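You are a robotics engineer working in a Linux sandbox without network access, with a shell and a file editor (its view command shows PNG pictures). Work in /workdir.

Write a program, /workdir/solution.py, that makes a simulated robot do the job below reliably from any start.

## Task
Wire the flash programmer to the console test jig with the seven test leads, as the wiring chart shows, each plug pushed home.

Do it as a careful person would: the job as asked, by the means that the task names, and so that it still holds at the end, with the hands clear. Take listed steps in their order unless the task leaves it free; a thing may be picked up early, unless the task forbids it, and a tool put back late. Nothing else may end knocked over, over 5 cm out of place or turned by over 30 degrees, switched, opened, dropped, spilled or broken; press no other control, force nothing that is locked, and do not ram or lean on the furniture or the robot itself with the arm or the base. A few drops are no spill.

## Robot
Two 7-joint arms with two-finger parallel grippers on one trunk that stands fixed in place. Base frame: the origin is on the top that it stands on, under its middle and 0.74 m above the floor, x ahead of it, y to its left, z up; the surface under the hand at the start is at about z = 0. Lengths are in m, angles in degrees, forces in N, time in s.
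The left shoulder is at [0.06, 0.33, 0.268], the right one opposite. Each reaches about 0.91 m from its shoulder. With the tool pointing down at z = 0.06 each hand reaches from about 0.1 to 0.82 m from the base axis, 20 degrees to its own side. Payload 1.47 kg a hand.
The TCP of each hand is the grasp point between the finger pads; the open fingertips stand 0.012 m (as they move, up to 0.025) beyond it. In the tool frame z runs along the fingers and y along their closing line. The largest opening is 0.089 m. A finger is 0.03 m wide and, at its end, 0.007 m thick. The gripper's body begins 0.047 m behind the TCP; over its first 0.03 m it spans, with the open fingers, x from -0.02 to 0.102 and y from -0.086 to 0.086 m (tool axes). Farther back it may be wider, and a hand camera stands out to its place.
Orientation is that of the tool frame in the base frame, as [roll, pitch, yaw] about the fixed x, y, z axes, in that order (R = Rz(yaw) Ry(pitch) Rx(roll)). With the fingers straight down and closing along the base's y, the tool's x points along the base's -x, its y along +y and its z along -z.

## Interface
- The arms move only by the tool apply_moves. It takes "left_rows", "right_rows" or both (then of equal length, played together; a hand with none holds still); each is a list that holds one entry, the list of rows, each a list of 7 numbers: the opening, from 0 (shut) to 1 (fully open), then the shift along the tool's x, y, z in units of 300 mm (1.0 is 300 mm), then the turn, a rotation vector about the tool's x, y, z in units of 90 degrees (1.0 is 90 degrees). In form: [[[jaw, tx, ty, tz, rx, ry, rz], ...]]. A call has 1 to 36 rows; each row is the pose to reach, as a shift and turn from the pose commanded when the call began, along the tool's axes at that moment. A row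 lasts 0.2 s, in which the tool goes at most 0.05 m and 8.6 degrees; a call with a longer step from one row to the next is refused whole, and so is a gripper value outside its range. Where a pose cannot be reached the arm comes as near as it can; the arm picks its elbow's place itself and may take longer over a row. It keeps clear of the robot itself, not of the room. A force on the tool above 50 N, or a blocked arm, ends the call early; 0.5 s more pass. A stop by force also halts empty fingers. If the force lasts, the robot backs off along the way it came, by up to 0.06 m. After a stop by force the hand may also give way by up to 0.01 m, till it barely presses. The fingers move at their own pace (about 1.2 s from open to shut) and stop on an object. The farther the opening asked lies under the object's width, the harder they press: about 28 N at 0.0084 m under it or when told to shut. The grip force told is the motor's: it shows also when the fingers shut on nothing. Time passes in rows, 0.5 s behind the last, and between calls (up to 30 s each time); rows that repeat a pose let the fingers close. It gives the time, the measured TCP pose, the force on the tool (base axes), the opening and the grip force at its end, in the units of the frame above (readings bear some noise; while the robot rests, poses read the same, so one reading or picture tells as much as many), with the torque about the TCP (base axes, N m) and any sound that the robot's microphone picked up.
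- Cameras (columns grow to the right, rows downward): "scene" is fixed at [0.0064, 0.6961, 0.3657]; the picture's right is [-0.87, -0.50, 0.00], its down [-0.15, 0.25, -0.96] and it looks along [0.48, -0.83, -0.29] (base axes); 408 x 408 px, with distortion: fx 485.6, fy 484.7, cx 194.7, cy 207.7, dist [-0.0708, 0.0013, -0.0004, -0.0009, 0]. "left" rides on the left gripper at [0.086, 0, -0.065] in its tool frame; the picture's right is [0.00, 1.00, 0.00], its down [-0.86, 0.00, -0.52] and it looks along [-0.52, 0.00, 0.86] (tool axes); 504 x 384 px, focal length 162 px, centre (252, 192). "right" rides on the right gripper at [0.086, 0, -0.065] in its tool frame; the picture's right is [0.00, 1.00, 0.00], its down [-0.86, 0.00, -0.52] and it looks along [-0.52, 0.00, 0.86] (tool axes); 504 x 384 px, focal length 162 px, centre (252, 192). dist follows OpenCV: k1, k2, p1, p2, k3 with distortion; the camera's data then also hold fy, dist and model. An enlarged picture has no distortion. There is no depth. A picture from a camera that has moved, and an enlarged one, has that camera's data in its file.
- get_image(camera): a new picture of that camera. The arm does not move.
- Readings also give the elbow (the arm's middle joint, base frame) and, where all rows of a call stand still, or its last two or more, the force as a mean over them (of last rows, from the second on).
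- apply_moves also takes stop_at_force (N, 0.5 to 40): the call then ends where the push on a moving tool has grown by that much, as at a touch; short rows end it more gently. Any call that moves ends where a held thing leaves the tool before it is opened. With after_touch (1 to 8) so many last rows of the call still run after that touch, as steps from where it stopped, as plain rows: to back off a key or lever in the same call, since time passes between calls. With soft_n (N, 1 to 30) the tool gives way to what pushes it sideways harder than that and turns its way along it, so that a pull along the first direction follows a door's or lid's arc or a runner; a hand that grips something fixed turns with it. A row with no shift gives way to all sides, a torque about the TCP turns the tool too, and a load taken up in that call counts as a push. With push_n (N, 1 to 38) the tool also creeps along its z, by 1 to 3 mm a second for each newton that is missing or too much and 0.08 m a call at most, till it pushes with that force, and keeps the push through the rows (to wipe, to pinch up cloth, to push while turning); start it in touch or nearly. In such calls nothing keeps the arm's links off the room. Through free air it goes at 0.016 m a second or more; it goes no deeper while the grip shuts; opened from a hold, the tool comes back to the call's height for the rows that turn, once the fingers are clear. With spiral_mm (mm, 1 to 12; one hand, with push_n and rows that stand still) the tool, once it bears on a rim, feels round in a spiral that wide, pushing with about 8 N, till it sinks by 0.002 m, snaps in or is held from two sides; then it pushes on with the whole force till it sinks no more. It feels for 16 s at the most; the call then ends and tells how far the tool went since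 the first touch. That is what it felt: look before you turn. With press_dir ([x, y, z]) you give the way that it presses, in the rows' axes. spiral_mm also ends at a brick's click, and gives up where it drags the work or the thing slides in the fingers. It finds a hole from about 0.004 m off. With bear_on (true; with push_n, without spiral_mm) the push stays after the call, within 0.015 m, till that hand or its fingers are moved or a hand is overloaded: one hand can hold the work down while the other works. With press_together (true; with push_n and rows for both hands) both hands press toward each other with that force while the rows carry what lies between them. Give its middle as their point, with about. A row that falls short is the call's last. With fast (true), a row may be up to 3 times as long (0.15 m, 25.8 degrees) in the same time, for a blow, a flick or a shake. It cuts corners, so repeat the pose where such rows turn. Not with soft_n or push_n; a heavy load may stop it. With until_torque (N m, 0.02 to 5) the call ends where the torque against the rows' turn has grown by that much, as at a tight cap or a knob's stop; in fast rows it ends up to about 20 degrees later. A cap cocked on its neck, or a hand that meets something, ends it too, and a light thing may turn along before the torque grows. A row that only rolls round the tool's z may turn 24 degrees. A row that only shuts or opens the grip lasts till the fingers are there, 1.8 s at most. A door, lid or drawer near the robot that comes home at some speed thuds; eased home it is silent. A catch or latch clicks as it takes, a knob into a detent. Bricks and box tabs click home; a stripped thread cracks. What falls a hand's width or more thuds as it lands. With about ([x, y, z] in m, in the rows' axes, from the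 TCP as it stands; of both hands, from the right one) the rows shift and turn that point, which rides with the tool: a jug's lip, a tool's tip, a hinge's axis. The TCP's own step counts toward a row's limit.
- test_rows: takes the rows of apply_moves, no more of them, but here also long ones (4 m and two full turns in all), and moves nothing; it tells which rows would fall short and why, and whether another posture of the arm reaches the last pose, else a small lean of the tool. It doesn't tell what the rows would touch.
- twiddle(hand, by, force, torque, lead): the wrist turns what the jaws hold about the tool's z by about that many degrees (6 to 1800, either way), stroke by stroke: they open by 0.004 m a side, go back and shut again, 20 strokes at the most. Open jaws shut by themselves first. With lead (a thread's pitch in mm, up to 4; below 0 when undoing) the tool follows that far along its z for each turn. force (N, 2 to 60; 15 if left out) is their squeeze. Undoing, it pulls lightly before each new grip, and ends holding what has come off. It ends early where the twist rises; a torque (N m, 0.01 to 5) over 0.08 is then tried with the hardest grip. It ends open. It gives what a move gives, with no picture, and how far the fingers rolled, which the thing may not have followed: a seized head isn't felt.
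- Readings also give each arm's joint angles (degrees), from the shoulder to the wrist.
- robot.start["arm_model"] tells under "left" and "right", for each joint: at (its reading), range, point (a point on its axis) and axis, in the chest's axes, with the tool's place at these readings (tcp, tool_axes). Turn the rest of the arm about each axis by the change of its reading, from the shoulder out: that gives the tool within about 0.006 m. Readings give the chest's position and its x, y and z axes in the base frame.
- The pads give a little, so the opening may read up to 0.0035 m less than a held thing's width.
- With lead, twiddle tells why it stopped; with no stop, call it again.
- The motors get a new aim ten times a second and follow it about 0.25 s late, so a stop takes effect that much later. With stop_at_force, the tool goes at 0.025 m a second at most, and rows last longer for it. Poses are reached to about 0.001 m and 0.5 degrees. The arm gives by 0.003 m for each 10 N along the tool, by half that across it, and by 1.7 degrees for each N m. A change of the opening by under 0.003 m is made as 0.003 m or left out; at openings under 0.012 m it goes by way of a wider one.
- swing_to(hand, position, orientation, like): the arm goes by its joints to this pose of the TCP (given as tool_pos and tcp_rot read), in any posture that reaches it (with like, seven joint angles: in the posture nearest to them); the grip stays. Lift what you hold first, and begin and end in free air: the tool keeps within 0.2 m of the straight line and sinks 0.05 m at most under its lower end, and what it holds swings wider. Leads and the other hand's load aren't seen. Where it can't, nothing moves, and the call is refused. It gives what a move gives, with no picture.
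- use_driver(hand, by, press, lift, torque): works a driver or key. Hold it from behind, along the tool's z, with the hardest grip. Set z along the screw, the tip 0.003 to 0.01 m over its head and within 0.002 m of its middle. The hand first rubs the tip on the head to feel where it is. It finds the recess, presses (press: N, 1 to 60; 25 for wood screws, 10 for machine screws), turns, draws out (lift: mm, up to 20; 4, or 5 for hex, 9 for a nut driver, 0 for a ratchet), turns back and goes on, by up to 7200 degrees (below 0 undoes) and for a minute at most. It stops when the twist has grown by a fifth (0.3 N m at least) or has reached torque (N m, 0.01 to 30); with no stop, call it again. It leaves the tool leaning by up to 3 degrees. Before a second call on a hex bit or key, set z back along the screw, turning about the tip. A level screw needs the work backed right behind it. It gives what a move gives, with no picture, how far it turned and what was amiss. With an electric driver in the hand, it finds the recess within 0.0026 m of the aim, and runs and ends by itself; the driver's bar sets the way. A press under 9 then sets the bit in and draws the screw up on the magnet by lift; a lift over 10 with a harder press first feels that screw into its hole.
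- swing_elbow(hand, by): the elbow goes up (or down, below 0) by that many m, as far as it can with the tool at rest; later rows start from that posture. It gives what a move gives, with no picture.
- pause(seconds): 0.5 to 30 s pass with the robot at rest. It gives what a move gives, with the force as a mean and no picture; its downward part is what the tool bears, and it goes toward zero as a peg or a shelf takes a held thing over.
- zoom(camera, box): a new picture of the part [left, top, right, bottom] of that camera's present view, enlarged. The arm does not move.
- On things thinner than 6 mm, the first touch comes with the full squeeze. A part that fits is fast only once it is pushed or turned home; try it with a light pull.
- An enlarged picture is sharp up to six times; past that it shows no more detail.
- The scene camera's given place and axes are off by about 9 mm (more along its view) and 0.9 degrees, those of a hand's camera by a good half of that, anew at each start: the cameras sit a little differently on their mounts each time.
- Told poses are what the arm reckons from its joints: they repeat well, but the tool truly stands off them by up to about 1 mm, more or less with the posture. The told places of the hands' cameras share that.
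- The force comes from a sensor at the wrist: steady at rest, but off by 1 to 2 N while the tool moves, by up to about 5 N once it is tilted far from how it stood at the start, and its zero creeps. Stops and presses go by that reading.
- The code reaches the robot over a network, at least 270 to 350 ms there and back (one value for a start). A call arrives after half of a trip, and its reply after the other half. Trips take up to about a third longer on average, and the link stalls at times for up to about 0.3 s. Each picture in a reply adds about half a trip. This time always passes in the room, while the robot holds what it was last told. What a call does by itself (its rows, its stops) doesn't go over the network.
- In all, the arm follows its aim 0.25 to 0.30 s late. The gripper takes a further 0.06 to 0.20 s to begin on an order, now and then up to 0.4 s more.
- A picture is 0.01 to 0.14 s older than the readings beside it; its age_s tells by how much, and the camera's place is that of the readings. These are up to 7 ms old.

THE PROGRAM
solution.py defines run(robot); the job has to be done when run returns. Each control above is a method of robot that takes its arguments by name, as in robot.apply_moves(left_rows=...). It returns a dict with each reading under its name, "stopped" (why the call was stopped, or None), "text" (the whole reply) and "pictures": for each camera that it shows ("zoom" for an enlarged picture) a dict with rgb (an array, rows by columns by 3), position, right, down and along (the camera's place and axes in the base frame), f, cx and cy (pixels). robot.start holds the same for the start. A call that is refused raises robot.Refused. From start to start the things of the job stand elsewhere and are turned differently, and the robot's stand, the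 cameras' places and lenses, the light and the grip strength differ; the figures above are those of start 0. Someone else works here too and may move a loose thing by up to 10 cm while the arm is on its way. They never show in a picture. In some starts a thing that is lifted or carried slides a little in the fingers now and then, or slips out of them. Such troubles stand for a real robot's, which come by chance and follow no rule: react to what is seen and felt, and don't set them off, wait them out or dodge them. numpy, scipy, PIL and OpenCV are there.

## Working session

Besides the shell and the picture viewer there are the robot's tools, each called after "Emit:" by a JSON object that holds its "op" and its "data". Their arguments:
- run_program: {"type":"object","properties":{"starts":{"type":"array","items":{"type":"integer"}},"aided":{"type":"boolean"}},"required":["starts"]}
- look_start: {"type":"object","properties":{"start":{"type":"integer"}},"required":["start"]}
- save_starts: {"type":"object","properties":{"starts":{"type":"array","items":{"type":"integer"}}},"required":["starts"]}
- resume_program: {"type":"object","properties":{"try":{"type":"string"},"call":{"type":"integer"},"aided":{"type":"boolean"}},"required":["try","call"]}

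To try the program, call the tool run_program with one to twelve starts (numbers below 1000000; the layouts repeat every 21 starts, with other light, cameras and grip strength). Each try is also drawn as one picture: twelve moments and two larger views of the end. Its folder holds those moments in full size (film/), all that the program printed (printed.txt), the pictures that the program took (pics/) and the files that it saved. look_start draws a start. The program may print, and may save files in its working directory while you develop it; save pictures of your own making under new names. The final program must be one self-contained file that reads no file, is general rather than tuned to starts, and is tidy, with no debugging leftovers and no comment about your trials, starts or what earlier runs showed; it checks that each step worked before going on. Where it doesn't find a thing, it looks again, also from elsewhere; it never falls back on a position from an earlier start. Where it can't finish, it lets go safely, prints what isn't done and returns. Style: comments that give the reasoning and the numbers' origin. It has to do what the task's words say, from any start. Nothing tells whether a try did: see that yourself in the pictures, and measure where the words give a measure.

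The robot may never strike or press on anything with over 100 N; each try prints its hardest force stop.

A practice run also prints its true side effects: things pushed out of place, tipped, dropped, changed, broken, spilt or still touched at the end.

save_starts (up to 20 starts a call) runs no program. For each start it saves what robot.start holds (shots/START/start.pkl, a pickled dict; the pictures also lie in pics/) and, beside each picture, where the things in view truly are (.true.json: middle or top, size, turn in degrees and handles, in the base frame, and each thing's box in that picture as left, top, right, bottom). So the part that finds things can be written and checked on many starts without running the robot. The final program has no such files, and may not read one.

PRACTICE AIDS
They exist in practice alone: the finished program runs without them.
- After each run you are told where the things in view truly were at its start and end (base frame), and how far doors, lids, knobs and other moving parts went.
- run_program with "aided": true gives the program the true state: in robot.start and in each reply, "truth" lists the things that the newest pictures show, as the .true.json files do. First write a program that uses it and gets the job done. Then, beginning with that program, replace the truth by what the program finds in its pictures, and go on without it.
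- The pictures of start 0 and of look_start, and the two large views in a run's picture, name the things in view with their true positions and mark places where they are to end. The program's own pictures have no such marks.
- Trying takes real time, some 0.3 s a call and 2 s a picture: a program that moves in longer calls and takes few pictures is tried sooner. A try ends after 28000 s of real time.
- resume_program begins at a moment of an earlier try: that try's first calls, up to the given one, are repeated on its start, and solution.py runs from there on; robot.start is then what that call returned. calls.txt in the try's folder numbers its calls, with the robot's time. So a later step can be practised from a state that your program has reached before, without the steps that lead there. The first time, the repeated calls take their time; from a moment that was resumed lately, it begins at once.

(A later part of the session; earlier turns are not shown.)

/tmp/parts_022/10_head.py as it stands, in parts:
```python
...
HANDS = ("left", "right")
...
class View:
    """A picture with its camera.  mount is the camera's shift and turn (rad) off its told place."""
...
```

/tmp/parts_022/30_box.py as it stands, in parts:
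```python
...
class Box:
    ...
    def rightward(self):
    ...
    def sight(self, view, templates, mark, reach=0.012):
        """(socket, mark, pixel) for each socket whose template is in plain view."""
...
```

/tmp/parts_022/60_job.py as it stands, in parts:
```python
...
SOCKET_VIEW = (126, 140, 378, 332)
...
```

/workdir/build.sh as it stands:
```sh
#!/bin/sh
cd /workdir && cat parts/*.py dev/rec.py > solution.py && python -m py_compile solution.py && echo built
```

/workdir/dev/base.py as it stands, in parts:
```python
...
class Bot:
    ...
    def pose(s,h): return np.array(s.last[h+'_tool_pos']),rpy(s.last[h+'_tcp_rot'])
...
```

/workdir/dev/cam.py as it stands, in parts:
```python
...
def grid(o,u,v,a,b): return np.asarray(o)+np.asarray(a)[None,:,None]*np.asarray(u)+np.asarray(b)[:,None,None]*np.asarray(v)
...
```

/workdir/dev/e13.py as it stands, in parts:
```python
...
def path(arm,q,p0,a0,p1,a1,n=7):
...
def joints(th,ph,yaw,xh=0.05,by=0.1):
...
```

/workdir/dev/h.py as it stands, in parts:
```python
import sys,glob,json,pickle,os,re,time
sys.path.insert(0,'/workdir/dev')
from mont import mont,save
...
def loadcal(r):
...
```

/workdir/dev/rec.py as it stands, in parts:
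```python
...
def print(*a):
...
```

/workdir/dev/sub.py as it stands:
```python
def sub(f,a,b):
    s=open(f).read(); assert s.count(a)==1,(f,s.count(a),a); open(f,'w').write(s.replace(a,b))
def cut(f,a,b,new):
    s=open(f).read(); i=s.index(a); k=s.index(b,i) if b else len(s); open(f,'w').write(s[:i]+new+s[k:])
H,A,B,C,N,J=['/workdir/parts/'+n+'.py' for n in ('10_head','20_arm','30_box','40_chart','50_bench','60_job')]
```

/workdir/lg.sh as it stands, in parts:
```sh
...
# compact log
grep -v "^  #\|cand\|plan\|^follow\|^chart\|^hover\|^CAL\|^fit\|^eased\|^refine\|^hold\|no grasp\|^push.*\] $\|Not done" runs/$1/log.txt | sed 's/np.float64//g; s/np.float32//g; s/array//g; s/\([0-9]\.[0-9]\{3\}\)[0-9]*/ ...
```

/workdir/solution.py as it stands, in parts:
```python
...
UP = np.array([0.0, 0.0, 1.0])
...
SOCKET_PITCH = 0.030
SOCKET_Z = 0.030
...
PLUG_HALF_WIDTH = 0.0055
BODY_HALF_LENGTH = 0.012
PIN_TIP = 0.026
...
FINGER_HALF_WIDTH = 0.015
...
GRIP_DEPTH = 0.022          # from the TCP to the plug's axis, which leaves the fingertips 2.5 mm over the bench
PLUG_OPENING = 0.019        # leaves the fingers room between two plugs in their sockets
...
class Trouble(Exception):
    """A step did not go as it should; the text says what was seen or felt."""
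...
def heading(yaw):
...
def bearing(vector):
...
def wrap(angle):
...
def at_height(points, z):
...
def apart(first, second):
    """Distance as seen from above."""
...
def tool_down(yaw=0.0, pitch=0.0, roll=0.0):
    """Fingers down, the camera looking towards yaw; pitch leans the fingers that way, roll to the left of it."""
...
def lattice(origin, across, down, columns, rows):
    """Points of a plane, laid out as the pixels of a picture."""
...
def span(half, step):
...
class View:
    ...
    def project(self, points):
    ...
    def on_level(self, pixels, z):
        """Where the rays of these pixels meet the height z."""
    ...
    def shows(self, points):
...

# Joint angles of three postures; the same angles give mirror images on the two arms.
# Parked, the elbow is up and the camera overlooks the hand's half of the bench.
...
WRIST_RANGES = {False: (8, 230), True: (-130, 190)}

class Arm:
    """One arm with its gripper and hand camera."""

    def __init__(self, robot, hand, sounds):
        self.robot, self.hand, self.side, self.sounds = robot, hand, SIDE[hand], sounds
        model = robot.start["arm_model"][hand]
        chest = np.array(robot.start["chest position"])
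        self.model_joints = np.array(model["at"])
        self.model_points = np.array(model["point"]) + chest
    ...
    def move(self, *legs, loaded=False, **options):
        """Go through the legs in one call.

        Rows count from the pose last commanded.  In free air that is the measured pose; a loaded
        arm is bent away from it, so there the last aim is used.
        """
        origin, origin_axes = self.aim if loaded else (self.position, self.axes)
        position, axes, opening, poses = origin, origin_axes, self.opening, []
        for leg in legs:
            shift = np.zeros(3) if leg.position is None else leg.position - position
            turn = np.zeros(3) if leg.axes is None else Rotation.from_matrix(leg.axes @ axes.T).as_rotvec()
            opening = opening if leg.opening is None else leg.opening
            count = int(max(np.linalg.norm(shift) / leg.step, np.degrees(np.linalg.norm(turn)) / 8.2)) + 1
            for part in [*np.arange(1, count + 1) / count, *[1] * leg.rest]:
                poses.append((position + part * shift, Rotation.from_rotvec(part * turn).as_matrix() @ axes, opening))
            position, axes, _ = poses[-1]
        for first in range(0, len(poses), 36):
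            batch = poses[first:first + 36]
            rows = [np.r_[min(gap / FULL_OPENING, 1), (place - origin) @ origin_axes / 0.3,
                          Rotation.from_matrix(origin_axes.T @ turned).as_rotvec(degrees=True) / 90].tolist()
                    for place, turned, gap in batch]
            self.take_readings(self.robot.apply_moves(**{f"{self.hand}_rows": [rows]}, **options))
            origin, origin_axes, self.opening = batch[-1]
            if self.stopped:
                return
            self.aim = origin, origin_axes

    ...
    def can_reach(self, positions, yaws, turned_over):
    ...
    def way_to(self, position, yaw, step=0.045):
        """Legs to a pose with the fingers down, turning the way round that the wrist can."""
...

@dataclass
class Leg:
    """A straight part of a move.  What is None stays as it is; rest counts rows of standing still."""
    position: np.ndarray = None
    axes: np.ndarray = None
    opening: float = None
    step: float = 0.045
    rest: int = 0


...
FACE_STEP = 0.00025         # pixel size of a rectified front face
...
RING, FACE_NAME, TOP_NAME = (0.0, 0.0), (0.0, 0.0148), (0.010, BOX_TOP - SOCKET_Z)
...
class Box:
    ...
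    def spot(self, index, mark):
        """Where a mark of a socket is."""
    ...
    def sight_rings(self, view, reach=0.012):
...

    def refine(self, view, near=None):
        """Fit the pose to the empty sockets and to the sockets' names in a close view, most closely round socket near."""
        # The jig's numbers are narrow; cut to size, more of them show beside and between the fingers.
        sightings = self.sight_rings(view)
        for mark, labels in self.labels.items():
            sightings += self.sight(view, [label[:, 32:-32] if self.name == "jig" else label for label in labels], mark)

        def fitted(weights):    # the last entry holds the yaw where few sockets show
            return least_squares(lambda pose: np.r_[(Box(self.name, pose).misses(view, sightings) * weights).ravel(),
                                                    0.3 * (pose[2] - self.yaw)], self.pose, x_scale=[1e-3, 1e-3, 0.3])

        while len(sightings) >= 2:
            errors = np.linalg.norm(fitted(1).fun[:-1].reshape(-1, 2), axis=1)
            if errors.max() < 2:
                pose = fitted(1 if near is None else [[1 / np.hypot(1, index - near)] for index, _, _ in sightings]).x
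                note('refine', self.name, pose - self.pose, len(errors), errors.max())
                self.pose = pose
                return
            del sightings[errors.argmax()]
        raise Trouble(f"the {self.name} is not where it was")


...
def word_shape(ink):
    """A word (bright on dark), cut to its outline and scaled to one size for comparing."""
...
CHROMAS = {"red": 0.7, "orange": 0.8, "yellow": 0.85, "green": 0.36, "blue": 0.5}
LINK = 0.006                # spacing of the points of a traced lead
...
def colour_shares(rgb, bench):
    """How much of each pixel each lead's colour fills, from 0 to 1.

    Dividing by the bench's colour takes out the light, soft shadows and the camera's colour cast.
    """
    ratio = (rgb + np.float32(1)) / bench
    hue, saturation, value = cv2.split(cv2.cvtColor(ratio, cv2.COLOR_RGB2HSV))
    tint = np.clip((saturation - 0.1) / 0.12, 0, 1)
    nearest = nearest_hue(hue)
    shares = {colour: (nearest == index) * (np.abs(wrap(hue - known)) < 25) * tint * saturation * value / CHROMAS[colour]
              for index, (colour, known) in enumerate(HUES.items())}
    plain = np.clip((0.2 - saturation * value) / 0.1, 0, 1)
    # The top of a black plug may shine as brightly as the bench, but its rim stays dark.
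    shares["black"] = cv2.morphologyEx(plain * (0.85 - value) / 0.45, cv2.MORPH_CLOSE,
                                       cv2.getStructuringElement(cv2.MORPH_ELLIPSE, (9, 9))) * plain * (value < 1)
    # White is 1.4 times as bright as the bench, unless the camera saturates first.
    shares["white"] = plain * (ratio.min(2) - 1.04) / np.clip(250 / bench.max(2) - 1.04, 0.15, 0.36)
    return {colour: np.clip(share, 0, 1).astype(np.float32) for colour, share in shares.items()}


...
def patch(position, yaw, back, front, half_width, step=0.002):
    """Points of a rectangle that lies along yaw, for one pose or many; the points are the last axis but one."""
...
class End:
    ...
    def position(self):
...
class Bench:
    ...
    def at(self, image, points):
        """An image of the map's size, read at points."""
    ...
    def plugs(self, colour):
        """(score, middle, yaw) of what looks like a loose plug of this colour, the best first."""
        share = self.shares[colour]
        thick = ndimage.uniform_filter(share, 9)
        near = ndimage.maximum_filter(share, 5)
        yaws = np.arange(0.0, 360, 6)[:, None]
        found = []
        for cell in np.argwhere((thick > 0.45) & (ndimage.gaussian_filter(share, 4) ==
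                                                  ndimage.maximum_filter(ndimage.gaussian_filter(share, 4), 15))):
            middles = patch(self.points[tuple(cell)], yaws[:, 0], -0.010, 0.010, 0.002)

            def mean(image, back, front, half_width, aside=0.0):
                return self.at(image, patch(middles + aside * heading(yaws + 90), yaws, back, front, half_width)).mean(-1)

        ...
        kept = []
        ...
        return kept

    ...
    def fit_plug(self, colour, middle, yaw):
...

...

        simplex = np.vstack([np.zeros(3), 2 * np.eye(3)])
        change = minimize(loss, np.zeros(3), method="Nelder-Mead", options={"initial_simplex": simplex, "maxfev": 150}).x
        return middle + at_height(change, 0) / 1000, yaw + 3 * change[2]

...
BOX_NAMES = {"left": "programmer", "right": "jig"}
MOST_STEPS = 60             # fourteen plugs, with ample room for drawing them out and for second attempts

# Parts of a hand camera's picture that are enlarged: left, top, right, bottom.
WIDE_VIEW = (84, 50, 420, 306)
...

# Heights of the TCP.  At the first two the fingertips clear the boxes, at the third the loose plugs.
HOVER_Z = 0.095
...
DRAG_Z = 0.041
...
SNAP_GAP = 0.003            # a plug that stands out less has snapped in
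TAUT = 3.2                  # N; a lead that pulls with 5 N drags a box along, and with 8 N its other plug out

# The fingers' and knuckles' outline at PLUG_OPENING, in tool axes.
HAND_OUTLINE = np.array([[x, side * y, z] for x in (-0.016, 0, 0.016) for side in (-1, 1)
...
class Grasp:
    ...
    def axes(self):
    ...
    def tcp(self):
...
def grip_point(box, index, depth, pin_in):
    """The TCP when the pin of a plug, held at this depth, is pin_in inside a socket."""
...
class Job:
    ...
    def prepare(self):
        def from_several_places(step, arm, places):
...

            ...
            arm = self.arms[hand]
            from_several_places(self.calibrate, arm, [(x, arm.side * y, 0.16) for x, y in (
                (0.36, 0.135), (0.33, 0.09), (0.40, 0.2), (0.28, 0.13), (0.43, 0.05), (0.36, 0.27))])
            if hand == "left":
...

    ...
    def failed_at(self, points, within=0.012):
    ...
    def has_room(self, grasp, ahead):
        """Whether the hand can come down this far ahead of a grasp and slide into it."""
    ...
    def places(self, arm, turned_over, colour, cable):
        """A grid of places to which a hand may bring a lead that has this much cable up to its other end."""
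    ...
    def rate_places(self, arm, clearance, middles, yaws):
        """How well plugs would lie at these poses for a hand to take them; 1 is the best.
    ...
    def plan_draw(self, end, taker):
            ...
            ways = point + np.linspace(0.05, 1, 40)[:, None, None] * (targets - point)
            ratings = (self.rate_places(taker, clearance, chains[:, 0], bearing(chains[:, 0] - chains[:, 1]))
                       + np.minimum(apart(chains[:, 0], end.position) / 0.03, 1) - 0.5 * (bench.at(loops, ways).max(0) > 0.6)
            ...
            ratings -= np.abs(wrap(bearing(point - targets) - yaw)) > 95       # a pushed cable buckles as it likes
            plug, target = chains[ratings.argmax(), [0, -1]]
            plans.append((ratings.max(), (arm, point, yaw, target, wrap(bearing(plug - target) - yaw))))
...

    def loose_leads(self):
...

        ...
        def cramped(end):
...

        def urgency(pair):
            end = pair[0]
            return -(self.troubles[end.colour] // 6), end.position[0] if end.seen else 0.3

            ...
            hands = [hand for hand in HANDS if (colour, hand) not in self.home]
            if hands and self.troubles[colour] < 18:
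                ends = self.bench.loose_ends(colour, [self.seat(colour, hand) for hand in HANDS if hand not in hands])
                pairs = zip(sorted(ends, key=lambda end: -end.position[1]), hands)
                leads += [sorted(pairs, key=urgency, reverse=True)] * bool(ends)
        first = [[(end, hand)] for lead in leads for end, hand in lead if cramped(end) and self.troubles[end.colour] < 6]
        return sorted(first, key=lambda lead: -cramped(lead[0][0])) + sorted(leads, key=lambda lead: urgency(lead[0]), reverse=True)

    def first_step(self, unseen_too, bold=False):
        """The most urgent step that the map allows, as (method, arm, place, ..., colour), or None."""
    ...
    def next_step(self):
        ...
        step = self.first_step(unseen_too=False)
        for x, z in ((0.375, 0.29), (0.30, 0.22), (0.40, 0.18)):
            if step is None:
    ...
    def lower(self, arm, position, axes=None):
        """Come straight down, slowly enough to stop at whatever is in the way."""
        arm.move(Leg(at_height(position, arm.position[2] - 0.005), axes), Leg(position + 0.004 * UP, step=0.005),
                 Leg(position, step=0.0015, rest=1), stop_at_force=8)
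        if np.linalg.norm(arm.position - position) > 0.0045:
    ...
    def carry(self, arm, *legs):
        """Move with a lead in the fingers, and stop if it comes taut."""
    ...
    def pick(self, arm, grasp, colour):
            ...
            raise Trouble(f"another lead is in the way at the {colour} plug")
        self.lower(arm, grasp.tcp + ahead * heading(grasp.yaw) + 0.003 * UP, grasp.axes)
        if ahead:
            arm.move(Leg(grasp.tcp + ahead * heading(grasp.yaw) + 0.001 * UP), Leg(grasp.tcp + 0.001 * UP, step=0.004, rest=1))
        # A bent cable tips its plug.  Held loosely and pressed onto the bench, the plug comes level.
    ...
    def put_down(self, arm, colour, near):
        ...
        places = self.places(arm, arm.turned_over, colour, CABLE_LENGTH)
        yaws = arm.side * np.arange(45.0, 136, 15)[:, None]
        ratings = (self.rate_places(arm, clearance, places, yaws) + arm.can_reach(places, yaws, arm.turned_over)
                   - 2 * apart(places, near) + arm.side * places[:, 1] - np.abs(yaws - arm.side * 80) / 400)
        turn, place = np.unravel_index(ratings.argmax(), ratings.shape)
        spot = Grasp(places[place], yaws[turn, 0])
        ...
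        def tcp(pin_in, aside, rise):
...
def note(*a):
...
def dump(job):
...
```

View /workdir/view/a.png

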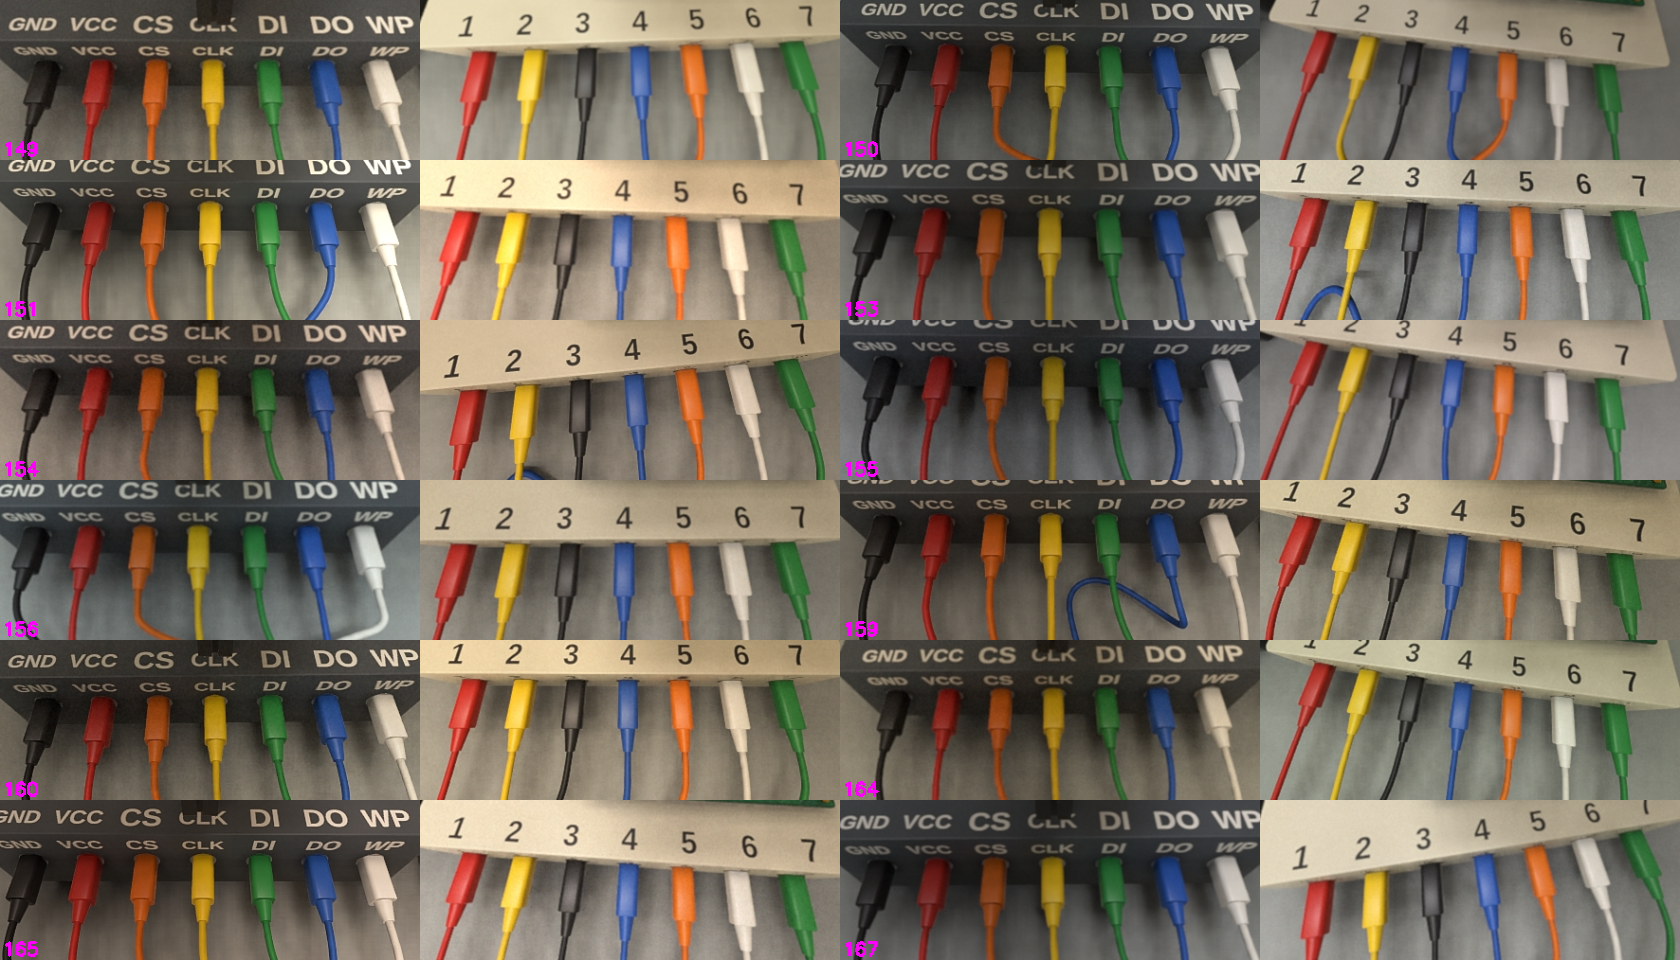

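```bash
cd /workdir && cat > dev/e26.py <<'E'
from dev.h import *
from multiprocessing import Pool
def one(d):
    r=d[5:]; M,boxes=loadcal(r); D=L(r,'surveys'); out=[]
    for l in open(d+'/log.txt'):
        if l.startswith('SURVEY'): k=int(l.split()[1])
        if ' pic ' in l and str(list(SOCKET_VIEW)) in l:
            h=l.split()[3]; b=boxes[h]; v=View(P(r,int(l.split()[2])),M[h]); row=[]
            for off in (0,0.03,-0.03):
                b.pose=D[k]['poses'][h].copy(); b.pose[:2]+=off*b.rightward[:2]
                row.append(sum(len(b.sight(v,[x[:,32:-32] if b.name=='jig' else x for x in ls],m)) for m,ls in b.labels.items()))
            out.append((h,*row))
    return out
R=sum(Pool(2).map(one,sorted(glob.glob(f'runs/{sys.argv[1]}*'))),[])
for h in HANDS:
    A=np.array([r[1:] for r in R if r[0]==h]); print(h,'true',np.bincount(A[:,0]),'shifted',np.bincount(A[:,1:].ravel()))
E
time python -m dev.e26 '0[12][92]_start1[0-9][0-9]'; cat parts/40_chart.py
```

```text
left true [ 0  0  0  9 63 11 29 18 32  7] shifted [332   6]
right true [ 0  0  0 12 30 21 21 42 18 26  1] shifted [212  50  79   1]

# ---------------------------------------------------------------- chart

def nearest_hue(hue):
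    """For each pixel the index of the nearest of the leads' hues."""
    return np.argmin([np.abs(wrap(hue - known)) for known in HUES.values()], axis=0)


def find_bars(rgb):
    """The two ends, in pixels, of each coloured bar of the chart."""
    paper = np.median(rgb[rgb.min(2) > np.percentile(rgb.min(2), 60)], axis=0)
    hue, saturation, value = cv2.split(cv2.cvtColor((rgb / paper).astype(np.float32), cv2.COLOR_RGB2HSV))
    bars = {}
    for index, colour in enumerate(HUES):
        mask = (nearest_hue(hue) == index) & (saturation > 0.35) & (value > 0.25)
        mask = ndimage.binary_closing(ndimage.binary_opening(mask, np.ones((5, 5))), np.ones((1, 121)))
        blobs, count = ndimage.label(mask)
        if not count:
            raise Trouble(f"the chart's {colour} bar was not found")
        rows, columns = np.nonzero(blobs == np.bincount(blobs.ravel())[1:].argmax() + 1)
        line = np.polyfit(columns, rows, 1)
        # The hand cameras see the chart upside down, so its left end has the larger column.
        bars[colour] = np.array([[column, np.polyval(line, column)] for column in (columns.max(), columns.min())])
    return bars


def word_shape(ink):
    """A word (bright on dark), cut to its outline and scaled to one size for comparing."""
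    ink = ink - np.median(ink)
    blobs, _ = ndimage.label(ink > 0.45 * np.percentile(ink, 99.5))
    rim = np.r_[0, blobs[0], blobs[-1], blobs[:, 0], blobs[:, -1]]
    rows, columns = np.nonzero(~np.isin(blobs, rim))
    if len(rows) < 20:
        return np.zeros(40 * 20)
    shape = cv2.resize(ink[rows.min():rows.max() + 1, columns.min():columns.max() + 1], (40, 20))
    shape = cv2.GaussianBlur(shape, (0, 0), 1.2).ravel()
    return (shape - shape.mean()) / np.linalg.norm(shape - shape.mean())


def read_chart(view, boxes):
    """The wiring, as {colour: {hand: socket}}.

    Each row of the chart has a socket's name, a bar in the lead's colour and a socket's number.
    The words are read by comparing them with those on the boxes, which are in the same type.
    """
    bars = find_bars(view.rgb)
    order = sorted(bars, key=lambda colour: -bars[colour][:, 1].mean())
    gaps = -np.diff([bars[colour][:, 1].mean() for colour in order])
    slots = np.r_[0, np.cumsum(np.round(gaps / max(gaps.min(), 1)))].astype(int)
    # Chart coordinates: a bar runs from 0 to 1, and rows lie 1 apart.
    to_picture, _ = cv2.findHomography(np.array([[end, slot] for slot in slots for end in (0.0, 1.0)]),
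                                       np.vstack([bars[colour] for colour in order]))

    def cell(slot, left, right):
        points = np.dstack(np.meshgrid(np.arange(left, right, 0.003), slot + span(0.5, 0.025)))
        pixels = cv2.perspectiveTransform(points, to_picture).astype(np.float32)
        return cv2.remap(view.rgb, pixels, None, cv2.INTER_LINEAR, borderMode=cv2.BORDER_REPLICATE).mean(2)

    columns = {"left": (-0.34, -0.02), "right": (1.04, 1.26)}
    names = {hand: np.array([word_shape(label if box.name == "programmer" else -label) for label in box.labels[FACE_NAME]])
             for hand, box in boxes.items()}
    best_fit, wiring = 0.5, None
    # The black and the white row may lie above, between or below the coloured ones.
    for first in range(slots[-1] - SOCKETS + 1, 1):
        rows = range(first, first + SOCKETS)
        plain = sorted(set(rows) - set(slots), key=lambda slot: np.median(cell(slot, 0, 1)[12:-12]))
        colours = dict(zip([*slots, *plain], [*order, "black", "white"]))
        sockets, fit = {}, 1.0
        for hand in HANDS:
            likeness = np.array([word_shape(-cell(slot, *columns[hand])) for slot in rows]) @ names[hand].T
            pairs = linear_sum_assignment(likeness, maximize=True)
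            sockets[hand], fit = pairs[1], min(fit, likeness[pairs].min())
            note('chart', first, hand, likeness[pairs], np.sort(likeness, 1)[:, -2])
        if fit > best_fit:
            best_fit = fit
            wiring = {colours[slot]: {hand: int(sockets[hand][slot - first]) for hand in HANDS} for slot in rows}
    if wiring is None:
        raise Trouble("the chart could not be read")
    return wiring

real	0m24.725s
user	0m41.567s
sys	0m4.141s
```

```bash
cd /workdir && cat > /tmp/ed4.py <<'E'
import sys; sys.path.insert(0,'/workdir/dev')
from sub import *
cut(B,'    def refine(','        def fitted(','''    def sight_marks(self, view):
        """The empty sockets and the sockets' names that a close view shows."""
        sightings = self.sight_rings(view)
        for mark, labels in self.labels.items():
            # The jig's numbers are narrow; cut to size, more of them show beside and between the fingers.
            sightings += self.sight(view, [label[:, 32:-32] if self.name == "jig" else label for label in labels], mark)
        return sightings

    def refine(self, view, near=None):
        """Fit the pose to the marks in a close view, most closely round the socket near."""
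        # The rings all look alike, so only the names tell if the box has been moved along by whole sockets.
        poses = [self.pose + count * SOCKET_PITCH * self.rightward for count in (0, -1, 1, -2, 2, -3, 3)]
        options = []
        for pose in poses:
            self.pose = pose
            options.append((pose, self.sight_marks(view)))
        self.pose, sightings = max(options, key=lambda option: len(option[1]))

''')
sub(J,'''        yaws = arm.side * np.arange(45.0, 136, 15)[:, None]
        ratings = (self.rate_places(arm, clearance, places, yaws) + arm.can_reach(places, yaws, arm.turned_over)
                   - 2 * apart(places, near) + arm.side * places[:, 1] - np.abs(yaws - arm.side * 80) / 400)
''','''        if not len(places):
            raise Trouble("there is no bare spot within reach")
        yaws = arm.side * np.arange(45.0, 136, 15)[:, None]
        ratings = (self.rate_places(arm, clearance, places, yaws) + arm.can_reach(places, yaws, arm.turned_over)
                   - 2 * apart(places, near) + arm.side * places[:, 1] - np.abs(yaws - arm.side * 80) / 400)
        ratings += arm.can_reach(places, yaws, False) / 2       # a plain wrist leaves the other arm more room
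''')
s=open(A).read(); i=s.index('@dataclass\nclass Leg'); leg=s[i:].rstrip()+'\n\n\n'; s=s[:i].rstrip()+'\n\n'
open(A,'w').write(s.replace('class Arm:',leg+'class Arm:'))
E
python /tmp/ed4.py; cat > final.sh <<'E'
#!/bin/sh
cd /workdir && cat parts/*.py | grep -v "^ *note(\|^ *dump(self)" > solution.py && python -m py_compile solution.py && echo final
E
chmod +x final.sh; ./final.sh; python -m pyflakes solution.py; python -m pycodestyle --max-line-length=125 solution.py 2>&1 | head; awk 'length>120{print FILENAME":"NR": "length": "$0}' solution.py | cut -c1-170; wc solution.py
```

```text
final
python3.13: No module named pycodestyle
solution.py:262: 129:         return np.minimum.reduce([radius - nearest, farthest - radius, self.side * points[..., 1] + 0.08, points[..., 0] - 0.11])
solution.py:278: 127:         return (Leg(start, step=step), Leg(halfway, tool_down(bearing(halfway - self.shoulder) + self.side * turn), step=step),
solution.py:294: 123:             self.take_readings(self.robot.swing_to(hand=self.hand, position=position.tolist(), orientation=angles.tolist(),
solution.py:376: 127:         return lattice(self.spot(index, mark), self.rightward, down, span(half_width, FACE_STEP), span(half_height, FACE_STEP))
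solution.py:494: 121:         plane = lattice(np.array([x, view.position[1], SOCKET_Z]), heading(-90), -UP, span(0.33, step), span(0.02, step))
solution.py:594: 123:     names = {hand: np.array([word_shape(label if box.name == "programmer" else -label) for label in box.labels[FACE_NAME]])
solution.py:657: 121:     shares = {colour: (nearest == index) * (np.abs(wrap(hue - known)) < 25) * tint * saturation * value / CHROMAS[colour]
solution.py:669: 123:     """Whether pixels of a held plug go with a lead's colour.  Between the fingers white is down to 0.35, black to 0.18."""
solution.py:680: 126:     along, across = (grid.reshape(-1, 1) for grid in np.meshgrid(np.arange(back, front + 1e-6, step), span(half_width, step)))
solution.py:755: 122:                 return self.at(image, patch(middles + aside * heading(yaws + 90), yaws, back, front, half_width)).mean(-1)
solution.py:783: 121:             fresh = apart(ends[:, :1], paths[:, :-2:2]).min(1, keepdims=True) > 1.3 * LINK     # going back gains nothing
solution.py:828: 124:                 seen = view.on_level(view.project(middle + at_height(change, 0) / 1000 + axes.apply(part)), PLUG_HALF_WIDTH)
solution.py:834: 121:         change = minimize(loss, np.zeros(3), method="Nelder-Mead", options={"initial_simplex": simplex, "maxfev": 150}).x
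solution.py:841: 122:         scores = self.at(ndimage.gaussian_filter(self.shares[colour], 1), patch(middles, yaws, -0.015, 0.015, 0)).mean(-1)
solution.py:869: 123:             ahead, covered = shifts[np.argmin(barred + 0.002 * (landings & between).sum(1) + np.abs(shifts))], barred.all()
solution.py:916: 125:                          for y, z in ((0.005, 0.025), (0.0225, 0.0175), (0.026, -0.010), (0.031, -0.019), (0.0365, -0.027))])
solution.py:1012: 124:                 from_several_places(self.look_at_chart, arm, [(0.05, -0.10, 0.28), (0.02, -0.13, 0.29), (0.02, -0.06, 0.30),
solution.py:1071: 135:                 if any(arm.can_reach(grasp.tcp, end.yaw, turned_over) for turned_over in WRIST_RANGES) and self.has_room(grasp, ahead):
solution.py:1128: 125:                        + np.minimum(apart(chains[:, 0], end.position) / 0.03, 1) - 0.5 * (bench.at(loops, ways).max(0) > 0.6)
solution.py:1155: 121:         first = [[(end, hand)] for lead in leads for end, hand in lead if cramped(end) and self.troubles[end.colour] < 6]
solution.py:1156: 132:         return sorted(first, key=lambda lead: -cramped(lead[0][0])) + sorted(leads, key=lambda lead: urgency(lead[0]), reverse=True)
solution.py:1243: 125:         self.carry(arm, *arm.way_to(at_height(target, DRAG_Z), last_yaw, step=0.008), Leg(at_height(target, DRAG_Z - 0.006)))
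solution.py:1260: 127:             arm.move(Leg(grasp.tcp + ahead * heading(grasp.yaw) + 0.001 * UP), Leg(grasp.tcp + 0.001 * UP, step=0.004, rest=1))
solution.py:1304: 121:         self.lower(arm, grip_point(box, index, GRIP_DEPTH, PIN_TIP - BODY_HALF_LENGTH - gap - 0.001), tool_down(box.yaw))
solution.py:1325: 121:             arm.move(Leg(tcp(-0.004, *place), step=0.005), Leg(tcp(0.0085, *place), step=0.002, rest=2), stop_at_force=8)
solution.py:1401: 129:         """Free the hand after a step has failed.  A plug is laid down towards where it came from, as its lead is slack there."""
solution.py:1411: 121:         """Check the plugs of this hand's box: aslant for sockets that are empty, from above for plugs that stand out."""
solution.py:1433: 128:             if (shown or index not in empty) and self.firmed[plug] < 3:     # where the pictures disagree, the fingers will tell
 1477  9442 78897 solution.py
python3.13: No module named pyflakes
```

```bash
cd /workdir && cat > /tmp/ed5.py <<'E'
import sys; sys.path.insert(0,'/workdir/dev')
from sub import *
sub(A,'''        return np.minimum.reduce([radius - nearest, farthest - radius, self.side * points[..., 1] + 0.08, points[..., 0] - 0.11])
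''','''        off_other_hand, off_pole = self.side * points[..., 1] + 0.08, points[..., 0] - 0.11
        return np.minimum.reduce([radius - nearest, farthest - radius, off_other_hand, off_pole])
''')
sub(A,'''        return (Leg(start, step=step), Leg(halfway, tool_down(bearing(halfway - self.shoulder) + self.side * turn), step=step),
''','''        return (Leg(start, step=step),
                Leg(halfway, tool_down(bearing(halfway - self.shoulder) + self.side * turn), step=step),
''')
sub(A,'''position=position.tolist(), orientation=angles.tolist(),
                                                   like=joints.tolist()))''','''position=position.tolist(),
                                                   orientation=angles.tolist(), like=joints.tolist()))''')
sub(A,'''            count = int(max(np.linalg.norm(shift) / leg.step, np.degrees(np.linalg.norm(turn)) / 8.2)) + 1''',
'''            count = int(max(np.linalg.norm(shift) / leg.step, np.degrees(np.linalg.norm(turn)) / ROW_TURN)) + 1''')
sub(A,'''        for first in range(0, len(poses), 36):
            batch = poses[first:first + 36]''','''        for first in range(0, len(poses), MOST_ROWS):
            batch = poses[first:first + MOST_ROWS]''')
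sub(A,'@ origin_axes / 0.3,','@ origin_axes / SHIFT_UNIT,')
sub(A,'as_rotvec(degrees=True) / 90]','as_rotvec(degrees=True) / TURN_UNIT]')
sub(A,'step: float = 0.045','step: float = ROW_SHIFT')
sub(A,'''# Joint angles of three postures;''','''# The units and limits of apply_moves; a row keeps a little under what is allowed.
SHIFT_UNIT, TURN_UNIT = 0.3, 90
MOST_ROWS, ROW_SHIFT, ROW_TURN = 36, 0.045, 8.2

# Joint angles of three postures;''')
sub(B,'''        return lattice(self.spot(index, mark), self.rightward, down, span(half_width, FACE_STEP), span(half_height, FACE_STEP))''',
'''        return lattice(self.spot(index, mark), self.rightward, down,
                       span(half_width, FACE_STEP), span(half_height, FACE_STEP))''')
sub(B,'''        plane = lattice(np.array([x, view.position[1], SOCKET_Z]), heading(-90), -UP, span(0.33, step), span(0.02, step))''',
'''        plane = lattice([x, view.position[1], SOCKET_Z], heading(-90), -UP, span(0.33, step), span(0.02, step))''')
sub(C,'''    names = {hand: np.array([word_shape(label if box.name == "programmer" else -label) for label in box.labels[FACE_NAME]])
             for hand, box in boxes.items()}''','''    names = {hand: np.array([word_shape(label if box.name == "programmer" else -label)
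                             for label in box.labels[FACE_NAME]]) for hand, box in boxes.items()}''')
sub(N,'''    tint = np.clip((saturation - 0.1) / 0.12, 0, 1)
''','''    chroma = np.clip((saturation - 0.1) / 0.12, 0, 1) * saturation * value      # faint tints are the camera's grain
''')
sub(N,' * tint * saturation * value / CHROMAS',' * chroma / CHROMAS')
sub(N,'''    """Whether pixels of a held plug go with a lead's colour.  Between the fingers white is down to 0.35, black to 0.18."""''',
'''    """Whether pixels of a held plug go with a lead's colour.

    Between the fingers white is down to 0.35 of the bench's brightness, and black to 0.18.
    """''')
sub(N,'''    along, across = (grid.reshape(-1, 1) for grid in np.meshgrid(np.arange(back, front + 1e-6, step), span(half_width, step)))''',
'''    along, across = np.reshape(np.meshgrid(np.arange(back, front + 1e-6, step), span(half_width, step)), (2, -1, 1))''')
sub(N,'''                return self.at(image, patch(middles + aside * heading(yaws + 90), yaws, back, front, half_width)).mean(-1)''',
'''                points = patch(middles + aside * heading(yaws + 90), yaws, back, front, half_width)
                return self.at(image, points).mean(-1)''')
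sub(N,'''            fresh = apart(ends[:, :1], paths[:, :-2:2]).min(1, keepdims=True) > 1.3 * LINK     # going back gains nothing''',
'''            # Going back over the same stretch gains nothing.
            fresh = apart(ends[:, :1], paths[:, :-2:2]).min(1, keepdims=True) > 1.3 * LINK''')
sub(N,'''                seen = view.on_level(view.project(middle + at_height(change, 0) / 1000 + axes.apply(part)), PLUG_HALF_WIDTH)''',
'''                pixels = view.project(middle + at_height(change, 0) / 1000 + axes.apply(part))
                seen = view.on_level(pixels, PLUG_HALF_WIDTH)''')
sub(N,'''        simplex = np.vstack([np.zeros(3), 2 * np.eye(3)])
        change = minimize(loss, np.zeros(3), method="Nelder-Mead", options={"initial_simplex": simplex, "maxfev": 150}).x''',
'''        options = {"initial_simplex": np.vstack([np.zeros(3), 2 * np.eye(3)]), "maxfev": 150}
        change = minimize(loss, np.zeros(3), method="Nelder-Mead", options=options).x''')
sub(N,'''        scores = self.at(ndimage.gaussian_filter(self.shares[colour], 1), patch(middles, yaws, -0.015, 0.015, 0)).mean(-1)''',
'''        stretches = patch(middles, yaws, -FINGER_HALF_WIDTH, FINGER_HALF_WIDTH, 0)
        scores = self.at(ndimage.gaussian_filter(self.shares[colour], 1), stretches).mean(-1)''')
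sub(N,'''            ahead, covered = shifts[np.argmin(barred + 0.002 * (landings & between).sum(1) + np.abs(shifts))], barred.all()''',
'''            costs = barred + 0.002 * (landings & between).sum(1) + np.abs(shifts)
            ahead, covered = shifts[costs.argmin()], barred.all()''')
sub(N,'''        for cell in np.argwhere((thick > 0.45) & (ndimage.gaussian_filter(share, 4) ==
                                                  ndimage.maximum_filter(ndimage.gaussian_filter(share, 4), 15))):''',
'''        for cell in np.argwhere((thick > 0.45) & (smooth == ndimage.maximum_filter(smooth, 15))):''')
sub(N,'''        near = ndimage.maximum_filter(share, 5)
''','''        smooth = ndimage.gaussian_filter(share, 4)
        near = ndimage.maximum_filter(share, 5)
''')
cut(J,"# The fingers' and knuckles' outline","\n\n@dataclass",'''# The fingers' and knuckles' outline at PLUG_OPENING, in tool axes, as measured in pictures of the hand.
FINGER_PROFILE = (0.005, 0.025), (0.0225, 0.0175), (0.026, -0.010), (0.031, -0.019), (0.0365, -0.027)
HAND_OUTLINE = np.array([[x, side * y, z] for x in (-0.016, 0, 0.016) for side in (-1, 1) for y, z in FINGER_PROFILE])
''')
sub(J,'''                from_several_places(self.look_at_chart, arm, [(0.05, -0.10, 0.28), (0.02, -0.13, 0.29), (0.02, -0.06, 0.30),
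                                                              (-0.03, -0.18, 0.30), (0.09, -0.02, 0.31)])''',
'''                from_several_places(self.look_at_chart, arm, CHART_LOOKOUTS)''')
sub(J,'''[(x, arm.side * y, 0.16) for x, y in (
                (0.36, 0.135), (0.33, 0.09), (0.40, 0.2), (0.28, 0.13), (0.43, 0.05), (0.36, 0.27))])''','''[(x, arm.side * y, 0.16) for x, y in BOX_LOOKOUTS])''')
sub(J,'for x, z in ((0.375, 0.29), (0.30, 0.22), (0.40, 0.18)):','for x, z in BENCH_LOOKOUTS:')
sub(J,'''# Heights of the TCP.''','''# Places to look from, each tried where the one before does not do: for a box (x, y to the hand's own side),
# for the chart (from the programmer's middle socket) and over the middle of the bench (x, z).
BOX_LOOKOUTS = (0.36, 0.135), (0.33, 0.09), (0.40, 0.2), (0.28, 0.13), (0.43, 0.05), (0.36, 0.27)
CHART_LOOKOUTS = (0.05, -0.1, 0.28), (0.02, -0.13, 0.29), (0.02, -0.06, 0.3), (-0.03, -0.18, 0.3), (0.09, -0.02, 0.31)
BENCH_LOOKOUTS = (0.375, 0.29), (0.30, 0.22), (0.40, 0.18)

# Heights of the TCP.''')
sub(J,'''                if any(arm.can_reach(grasp.tcp, end.yaw, turned_over) for turned_over in WRIST_RANGES) and self.has_room(grasp, ahead):''',
'''                in_reach = any(arm.can_reach(grasp.tcp, end.yaw, turned_over) for turned_over in WRIST_RANGES)
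                if in_reach and self.has_room(grasp, ahead):''')
cut(J,'            ratings = (self.rate_places(taker','            plug, target = ','''            # Best is a short drag, from a roomy place near the plug, that moves the plug by 3 cm at least.
            ratings = (self.rate_places(taker, clearance, chains[:, 0], bearing(chains[:, 0] - chains[:, 1]))
                       - 2 * apart(targets, point) + 2 * min(gap / 0.016, 1) - 3 * index * LINK - self.failed_at(point)
                       + np.minimum(apart(chains[:, 0], end.position) / 0.03, 1))
            ratings -= 0.5 * (bench.at(loops, ways).max(0) > 0.6)
            ratings -= np.abs(wrap(bearing(point - targets) - yaw)) > 95       # a pushed cable buckles as it likes
''')
cut(J,'        first = [[(end, hand)]','    def first_step','''        first = [[(end, hand)] for lead in leads for end, hand in lead
                 if cramped(end) and self.troubles[end.colour] < PATIENCE]
        return (sorted(first, key=lambda lead: cramped(lead[0][0]), reverse=True)
                + sorted(leads, key=lambda lead: urgency(lead[0]), reverse=True))

''')
sub(J,'''                leads += [sorted(pairs, key=urgency, reverse=True)] * bool(ends)
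''','''                if ends:
                    leads.append(sorted(pairs, key=urgency, reverse=True))
''')
sub(J,'self.troubles[end.colour] // 6','self.troubles[end.colour] // PATIENCE')
sub(J,'self.troubles[colour] < 18','self.troubles[colour] < 3 * PATIENCE')
sub(J,'''second attempts
''','''second attempts
PATIENCE = 6                # failures after which a lead waits for the others, whose loops may then bury it
''')
sub(J,'''        self.carry(arm, *arm.way_to(at_height(target, DRAG_Z), last_yaw, step=0.008), Leg(at_height(target, DRAG_Z - 0.006)))''',
'''        self.carry(arm, *arm.way_to(at_height(target, DRAG_Z), last_yaw, step=0.008),
                   Leg(at_height(target, DRAG_Z - 0.006)))''')
sub(J,'''        self.lower(arm, grasp.tcp + ahead * heading(grasp.yaw) + 0.003 * UP, grasp.axes)
        if ahead:
            arm.move(Leg(grasp.tcp + ahead * heading(grasp.yaw) + 0.001 * UP), ''','''        landing = grasp.tcp + ahead * heading(grasp.yaw)
        self.lower(arm, landing + 0.003 * UP, grasp.axes)
        if ahead:
            arm.move(Leg(landing + 0.001 * UP), ''')
sub(J,'''        self.lower(arm, grip_point(box, index, GRIP_DEPTH, PIN_TIP - BODY_HALF_LENGTH - gap - 0.001), tool_down(box.yaw))''',
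'''        pin_in = PIN_TIP - BODY_HALF_LENGTH - gap
        self.lower(arm, grip_point(box, index, GRIP_DEPTH, pin_in - 0.001), tool_down(box.yaw))''')
sub(J,'''Leg(tcp(0.0085, *place), step=0.002, rest=2), stop_at_force=8)''','''Leg(tcp(0.0085, *place), step=0.002, rest=2),
                     stop_at_force=TOUCH)''')
sub(J,'''Leg(position, step=0.0015, rest=1), stop_at_force=8)''','''Leg(position, step=0.0015, rest=1), stop_at_force=TOUCH)''')
sub(J,'''TAUT = 3.2 ''','''TOUCH = 8                   # N; well over what the force reading is off by while the tool moves
TAUT = 3.2 ''')
sub(J,'''        """Free the hand after a step has failed.  A plug is laid down towards where it came from, as its lead is slack there."""''',
'''        """Free the hand after a failed step.  A plug is laid down towards its origin, where its lead is slack."""''')
sub(J,'''aslant for sockets that are empty, from above''','''aslant for empty sockets, from above''')
sub(J,'''            if (shown or index not in empty) and self.firmed[plug] < 3:     # where the pictures disagree, the fingers will tell''',
'''            # Where the two pictures disagree, the fingers will tell.
            if (shown or index not in empty) and self.firmed[plug] < 3:''')
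E
python /tmp/ed5.py && ./final.sh && awk 'length>120{print NR": "length": "$0}' solution.py | cut -c1-170; grep -n -i "trial\|debug\|note\|start [0-9]\|earlier\| runs\b" solution.py | cut -c1-140; python -m dev.e25 019_117:8,9,21,22,28,30 019_123:7,8 | sed 's/np.float64//g; s/array//g' | cut -c1-200; ./build.sh
```

```text
final
428:            trial = Box(self.name, self.pose + [0, 0, turn])
429:            points = trial.top_strip(reach)
434:            trial.pose[:2] += (right * trial.rightward - down * trial.inward)[:2] * TOP_STEP
435:            return score, trial.pose
534:        trial = Box(box.name, values[:3])
535:        parts = [trial.misses(View(picture, values[3:]), sightings).ravel() for picture, sightings in shots]
591:    # Chart coordinates: a bar runs from 0 to 1, and rows lie 1 apart.
701:    """A loose end of a lead.  path runs from its plug's middle along the lead; yaw is where the pin points."""
824:            # A hidden plug is traced from the other one; past the last that shows, the cable runs straight on.
019_start117 8 2.0s ('connect', 'left', ([0.326 , 0.0437, 0.0055]), Grasp(middle=([0.326 , 0.0437, 0.0055]), yaw=(60.0), roll=0, bold=False), 'black')
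019_start117 9 1.1s ('draw', 'right', ([ 0.2893, -0.1927,  0.0055]), (-80.99999999999986), ([ 0.25  , -0.17  ,  0.0055]), (11.799846004762117), 'black')
019_start117 21 0.8s ('connect', 'left', ([0.3162, 0.063 , 0.0055]), Grasp(middle=([0.3162, 0.063 , 0.0055]), yaw=(84.0), roll=0, bold=False), 'black')
019_start117 22 0.9s ('draw', 'right', ([ 0.272 , -0.1468,  0.0055]), (80.99999999999986), ([ 0.23  , -0.16  ,  0.0055]), (-18.189354620169752), 'black')
019_start117 28 0.4s ('draw', 'right', ([ 0.3074, -0.3351,  0.0055]), (-150.66842427248048), ([ 0.25  , -0.17  ,  0.0055]), (-139.862046249355), 'black')
019_start117 30 0.5s ('draw', 'right', ([ 0.3011, -0.2076,  0.0055]), (102.0000000000001), ([ 0.22  , -0.04  ,  0.0055]), (-126.75321185899911), 'black')
019_start123 7 1.2s ('draw', 'right', ([ 0.3238, -0.0338,  0.0055]), (-99.00000000000007), ([ 0.36  , -0.01  ,  0.0055]), (-3.601077058137321), 'black')
019_start123 8 1.1s ('draw', 'right', ([ 0.3524, -0.1047,  0.0055]), (-101.99999999999987), ([0.37  , 0.03  , 0.0055]), (2.6953972900328154), 'black')
built
```

```bash
cd /workdir && cat final.sh && cat build.sh && ls && grep -n "trial" parts/*.py | head -20
```

```text
#!/bin/sh
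cd /workdir && cat parts/*.py | grep -v "^ *note(\|^ *dump(self)" > solution.py && python -m py_compile solution.py && echo final
#!/bin/sh
cd /workdir && cat parts/*.py dev/rec.py > solution.py && python -m py_compile solution.py && echo built
__pycache__
build.sh
dev
final.sh
lg.py
lg.sh
lgs.sh
parts
pics
runs
shots
solution.py
start0
view
parts/30_box.py:101:            trial = Box(self.name, self.pose + [0, 0, turn])
parts/30_box.py:102:            points = trial.top_strip(reach)
parts/30_box.py:107:            trial.pose[:2] += (right * trial.rightward - down * trial.inward)[:2] * TOP_STEP
parts/30_box.py:108:            return score, trial.pose
parts/30_box.py:210:        trial = Box(box.name, values[:3])
parts/30_box.py:211:        parts = [trial.misses(View(picture, values[3:]), sightings).ravel() for picture, sightings in shots]
```

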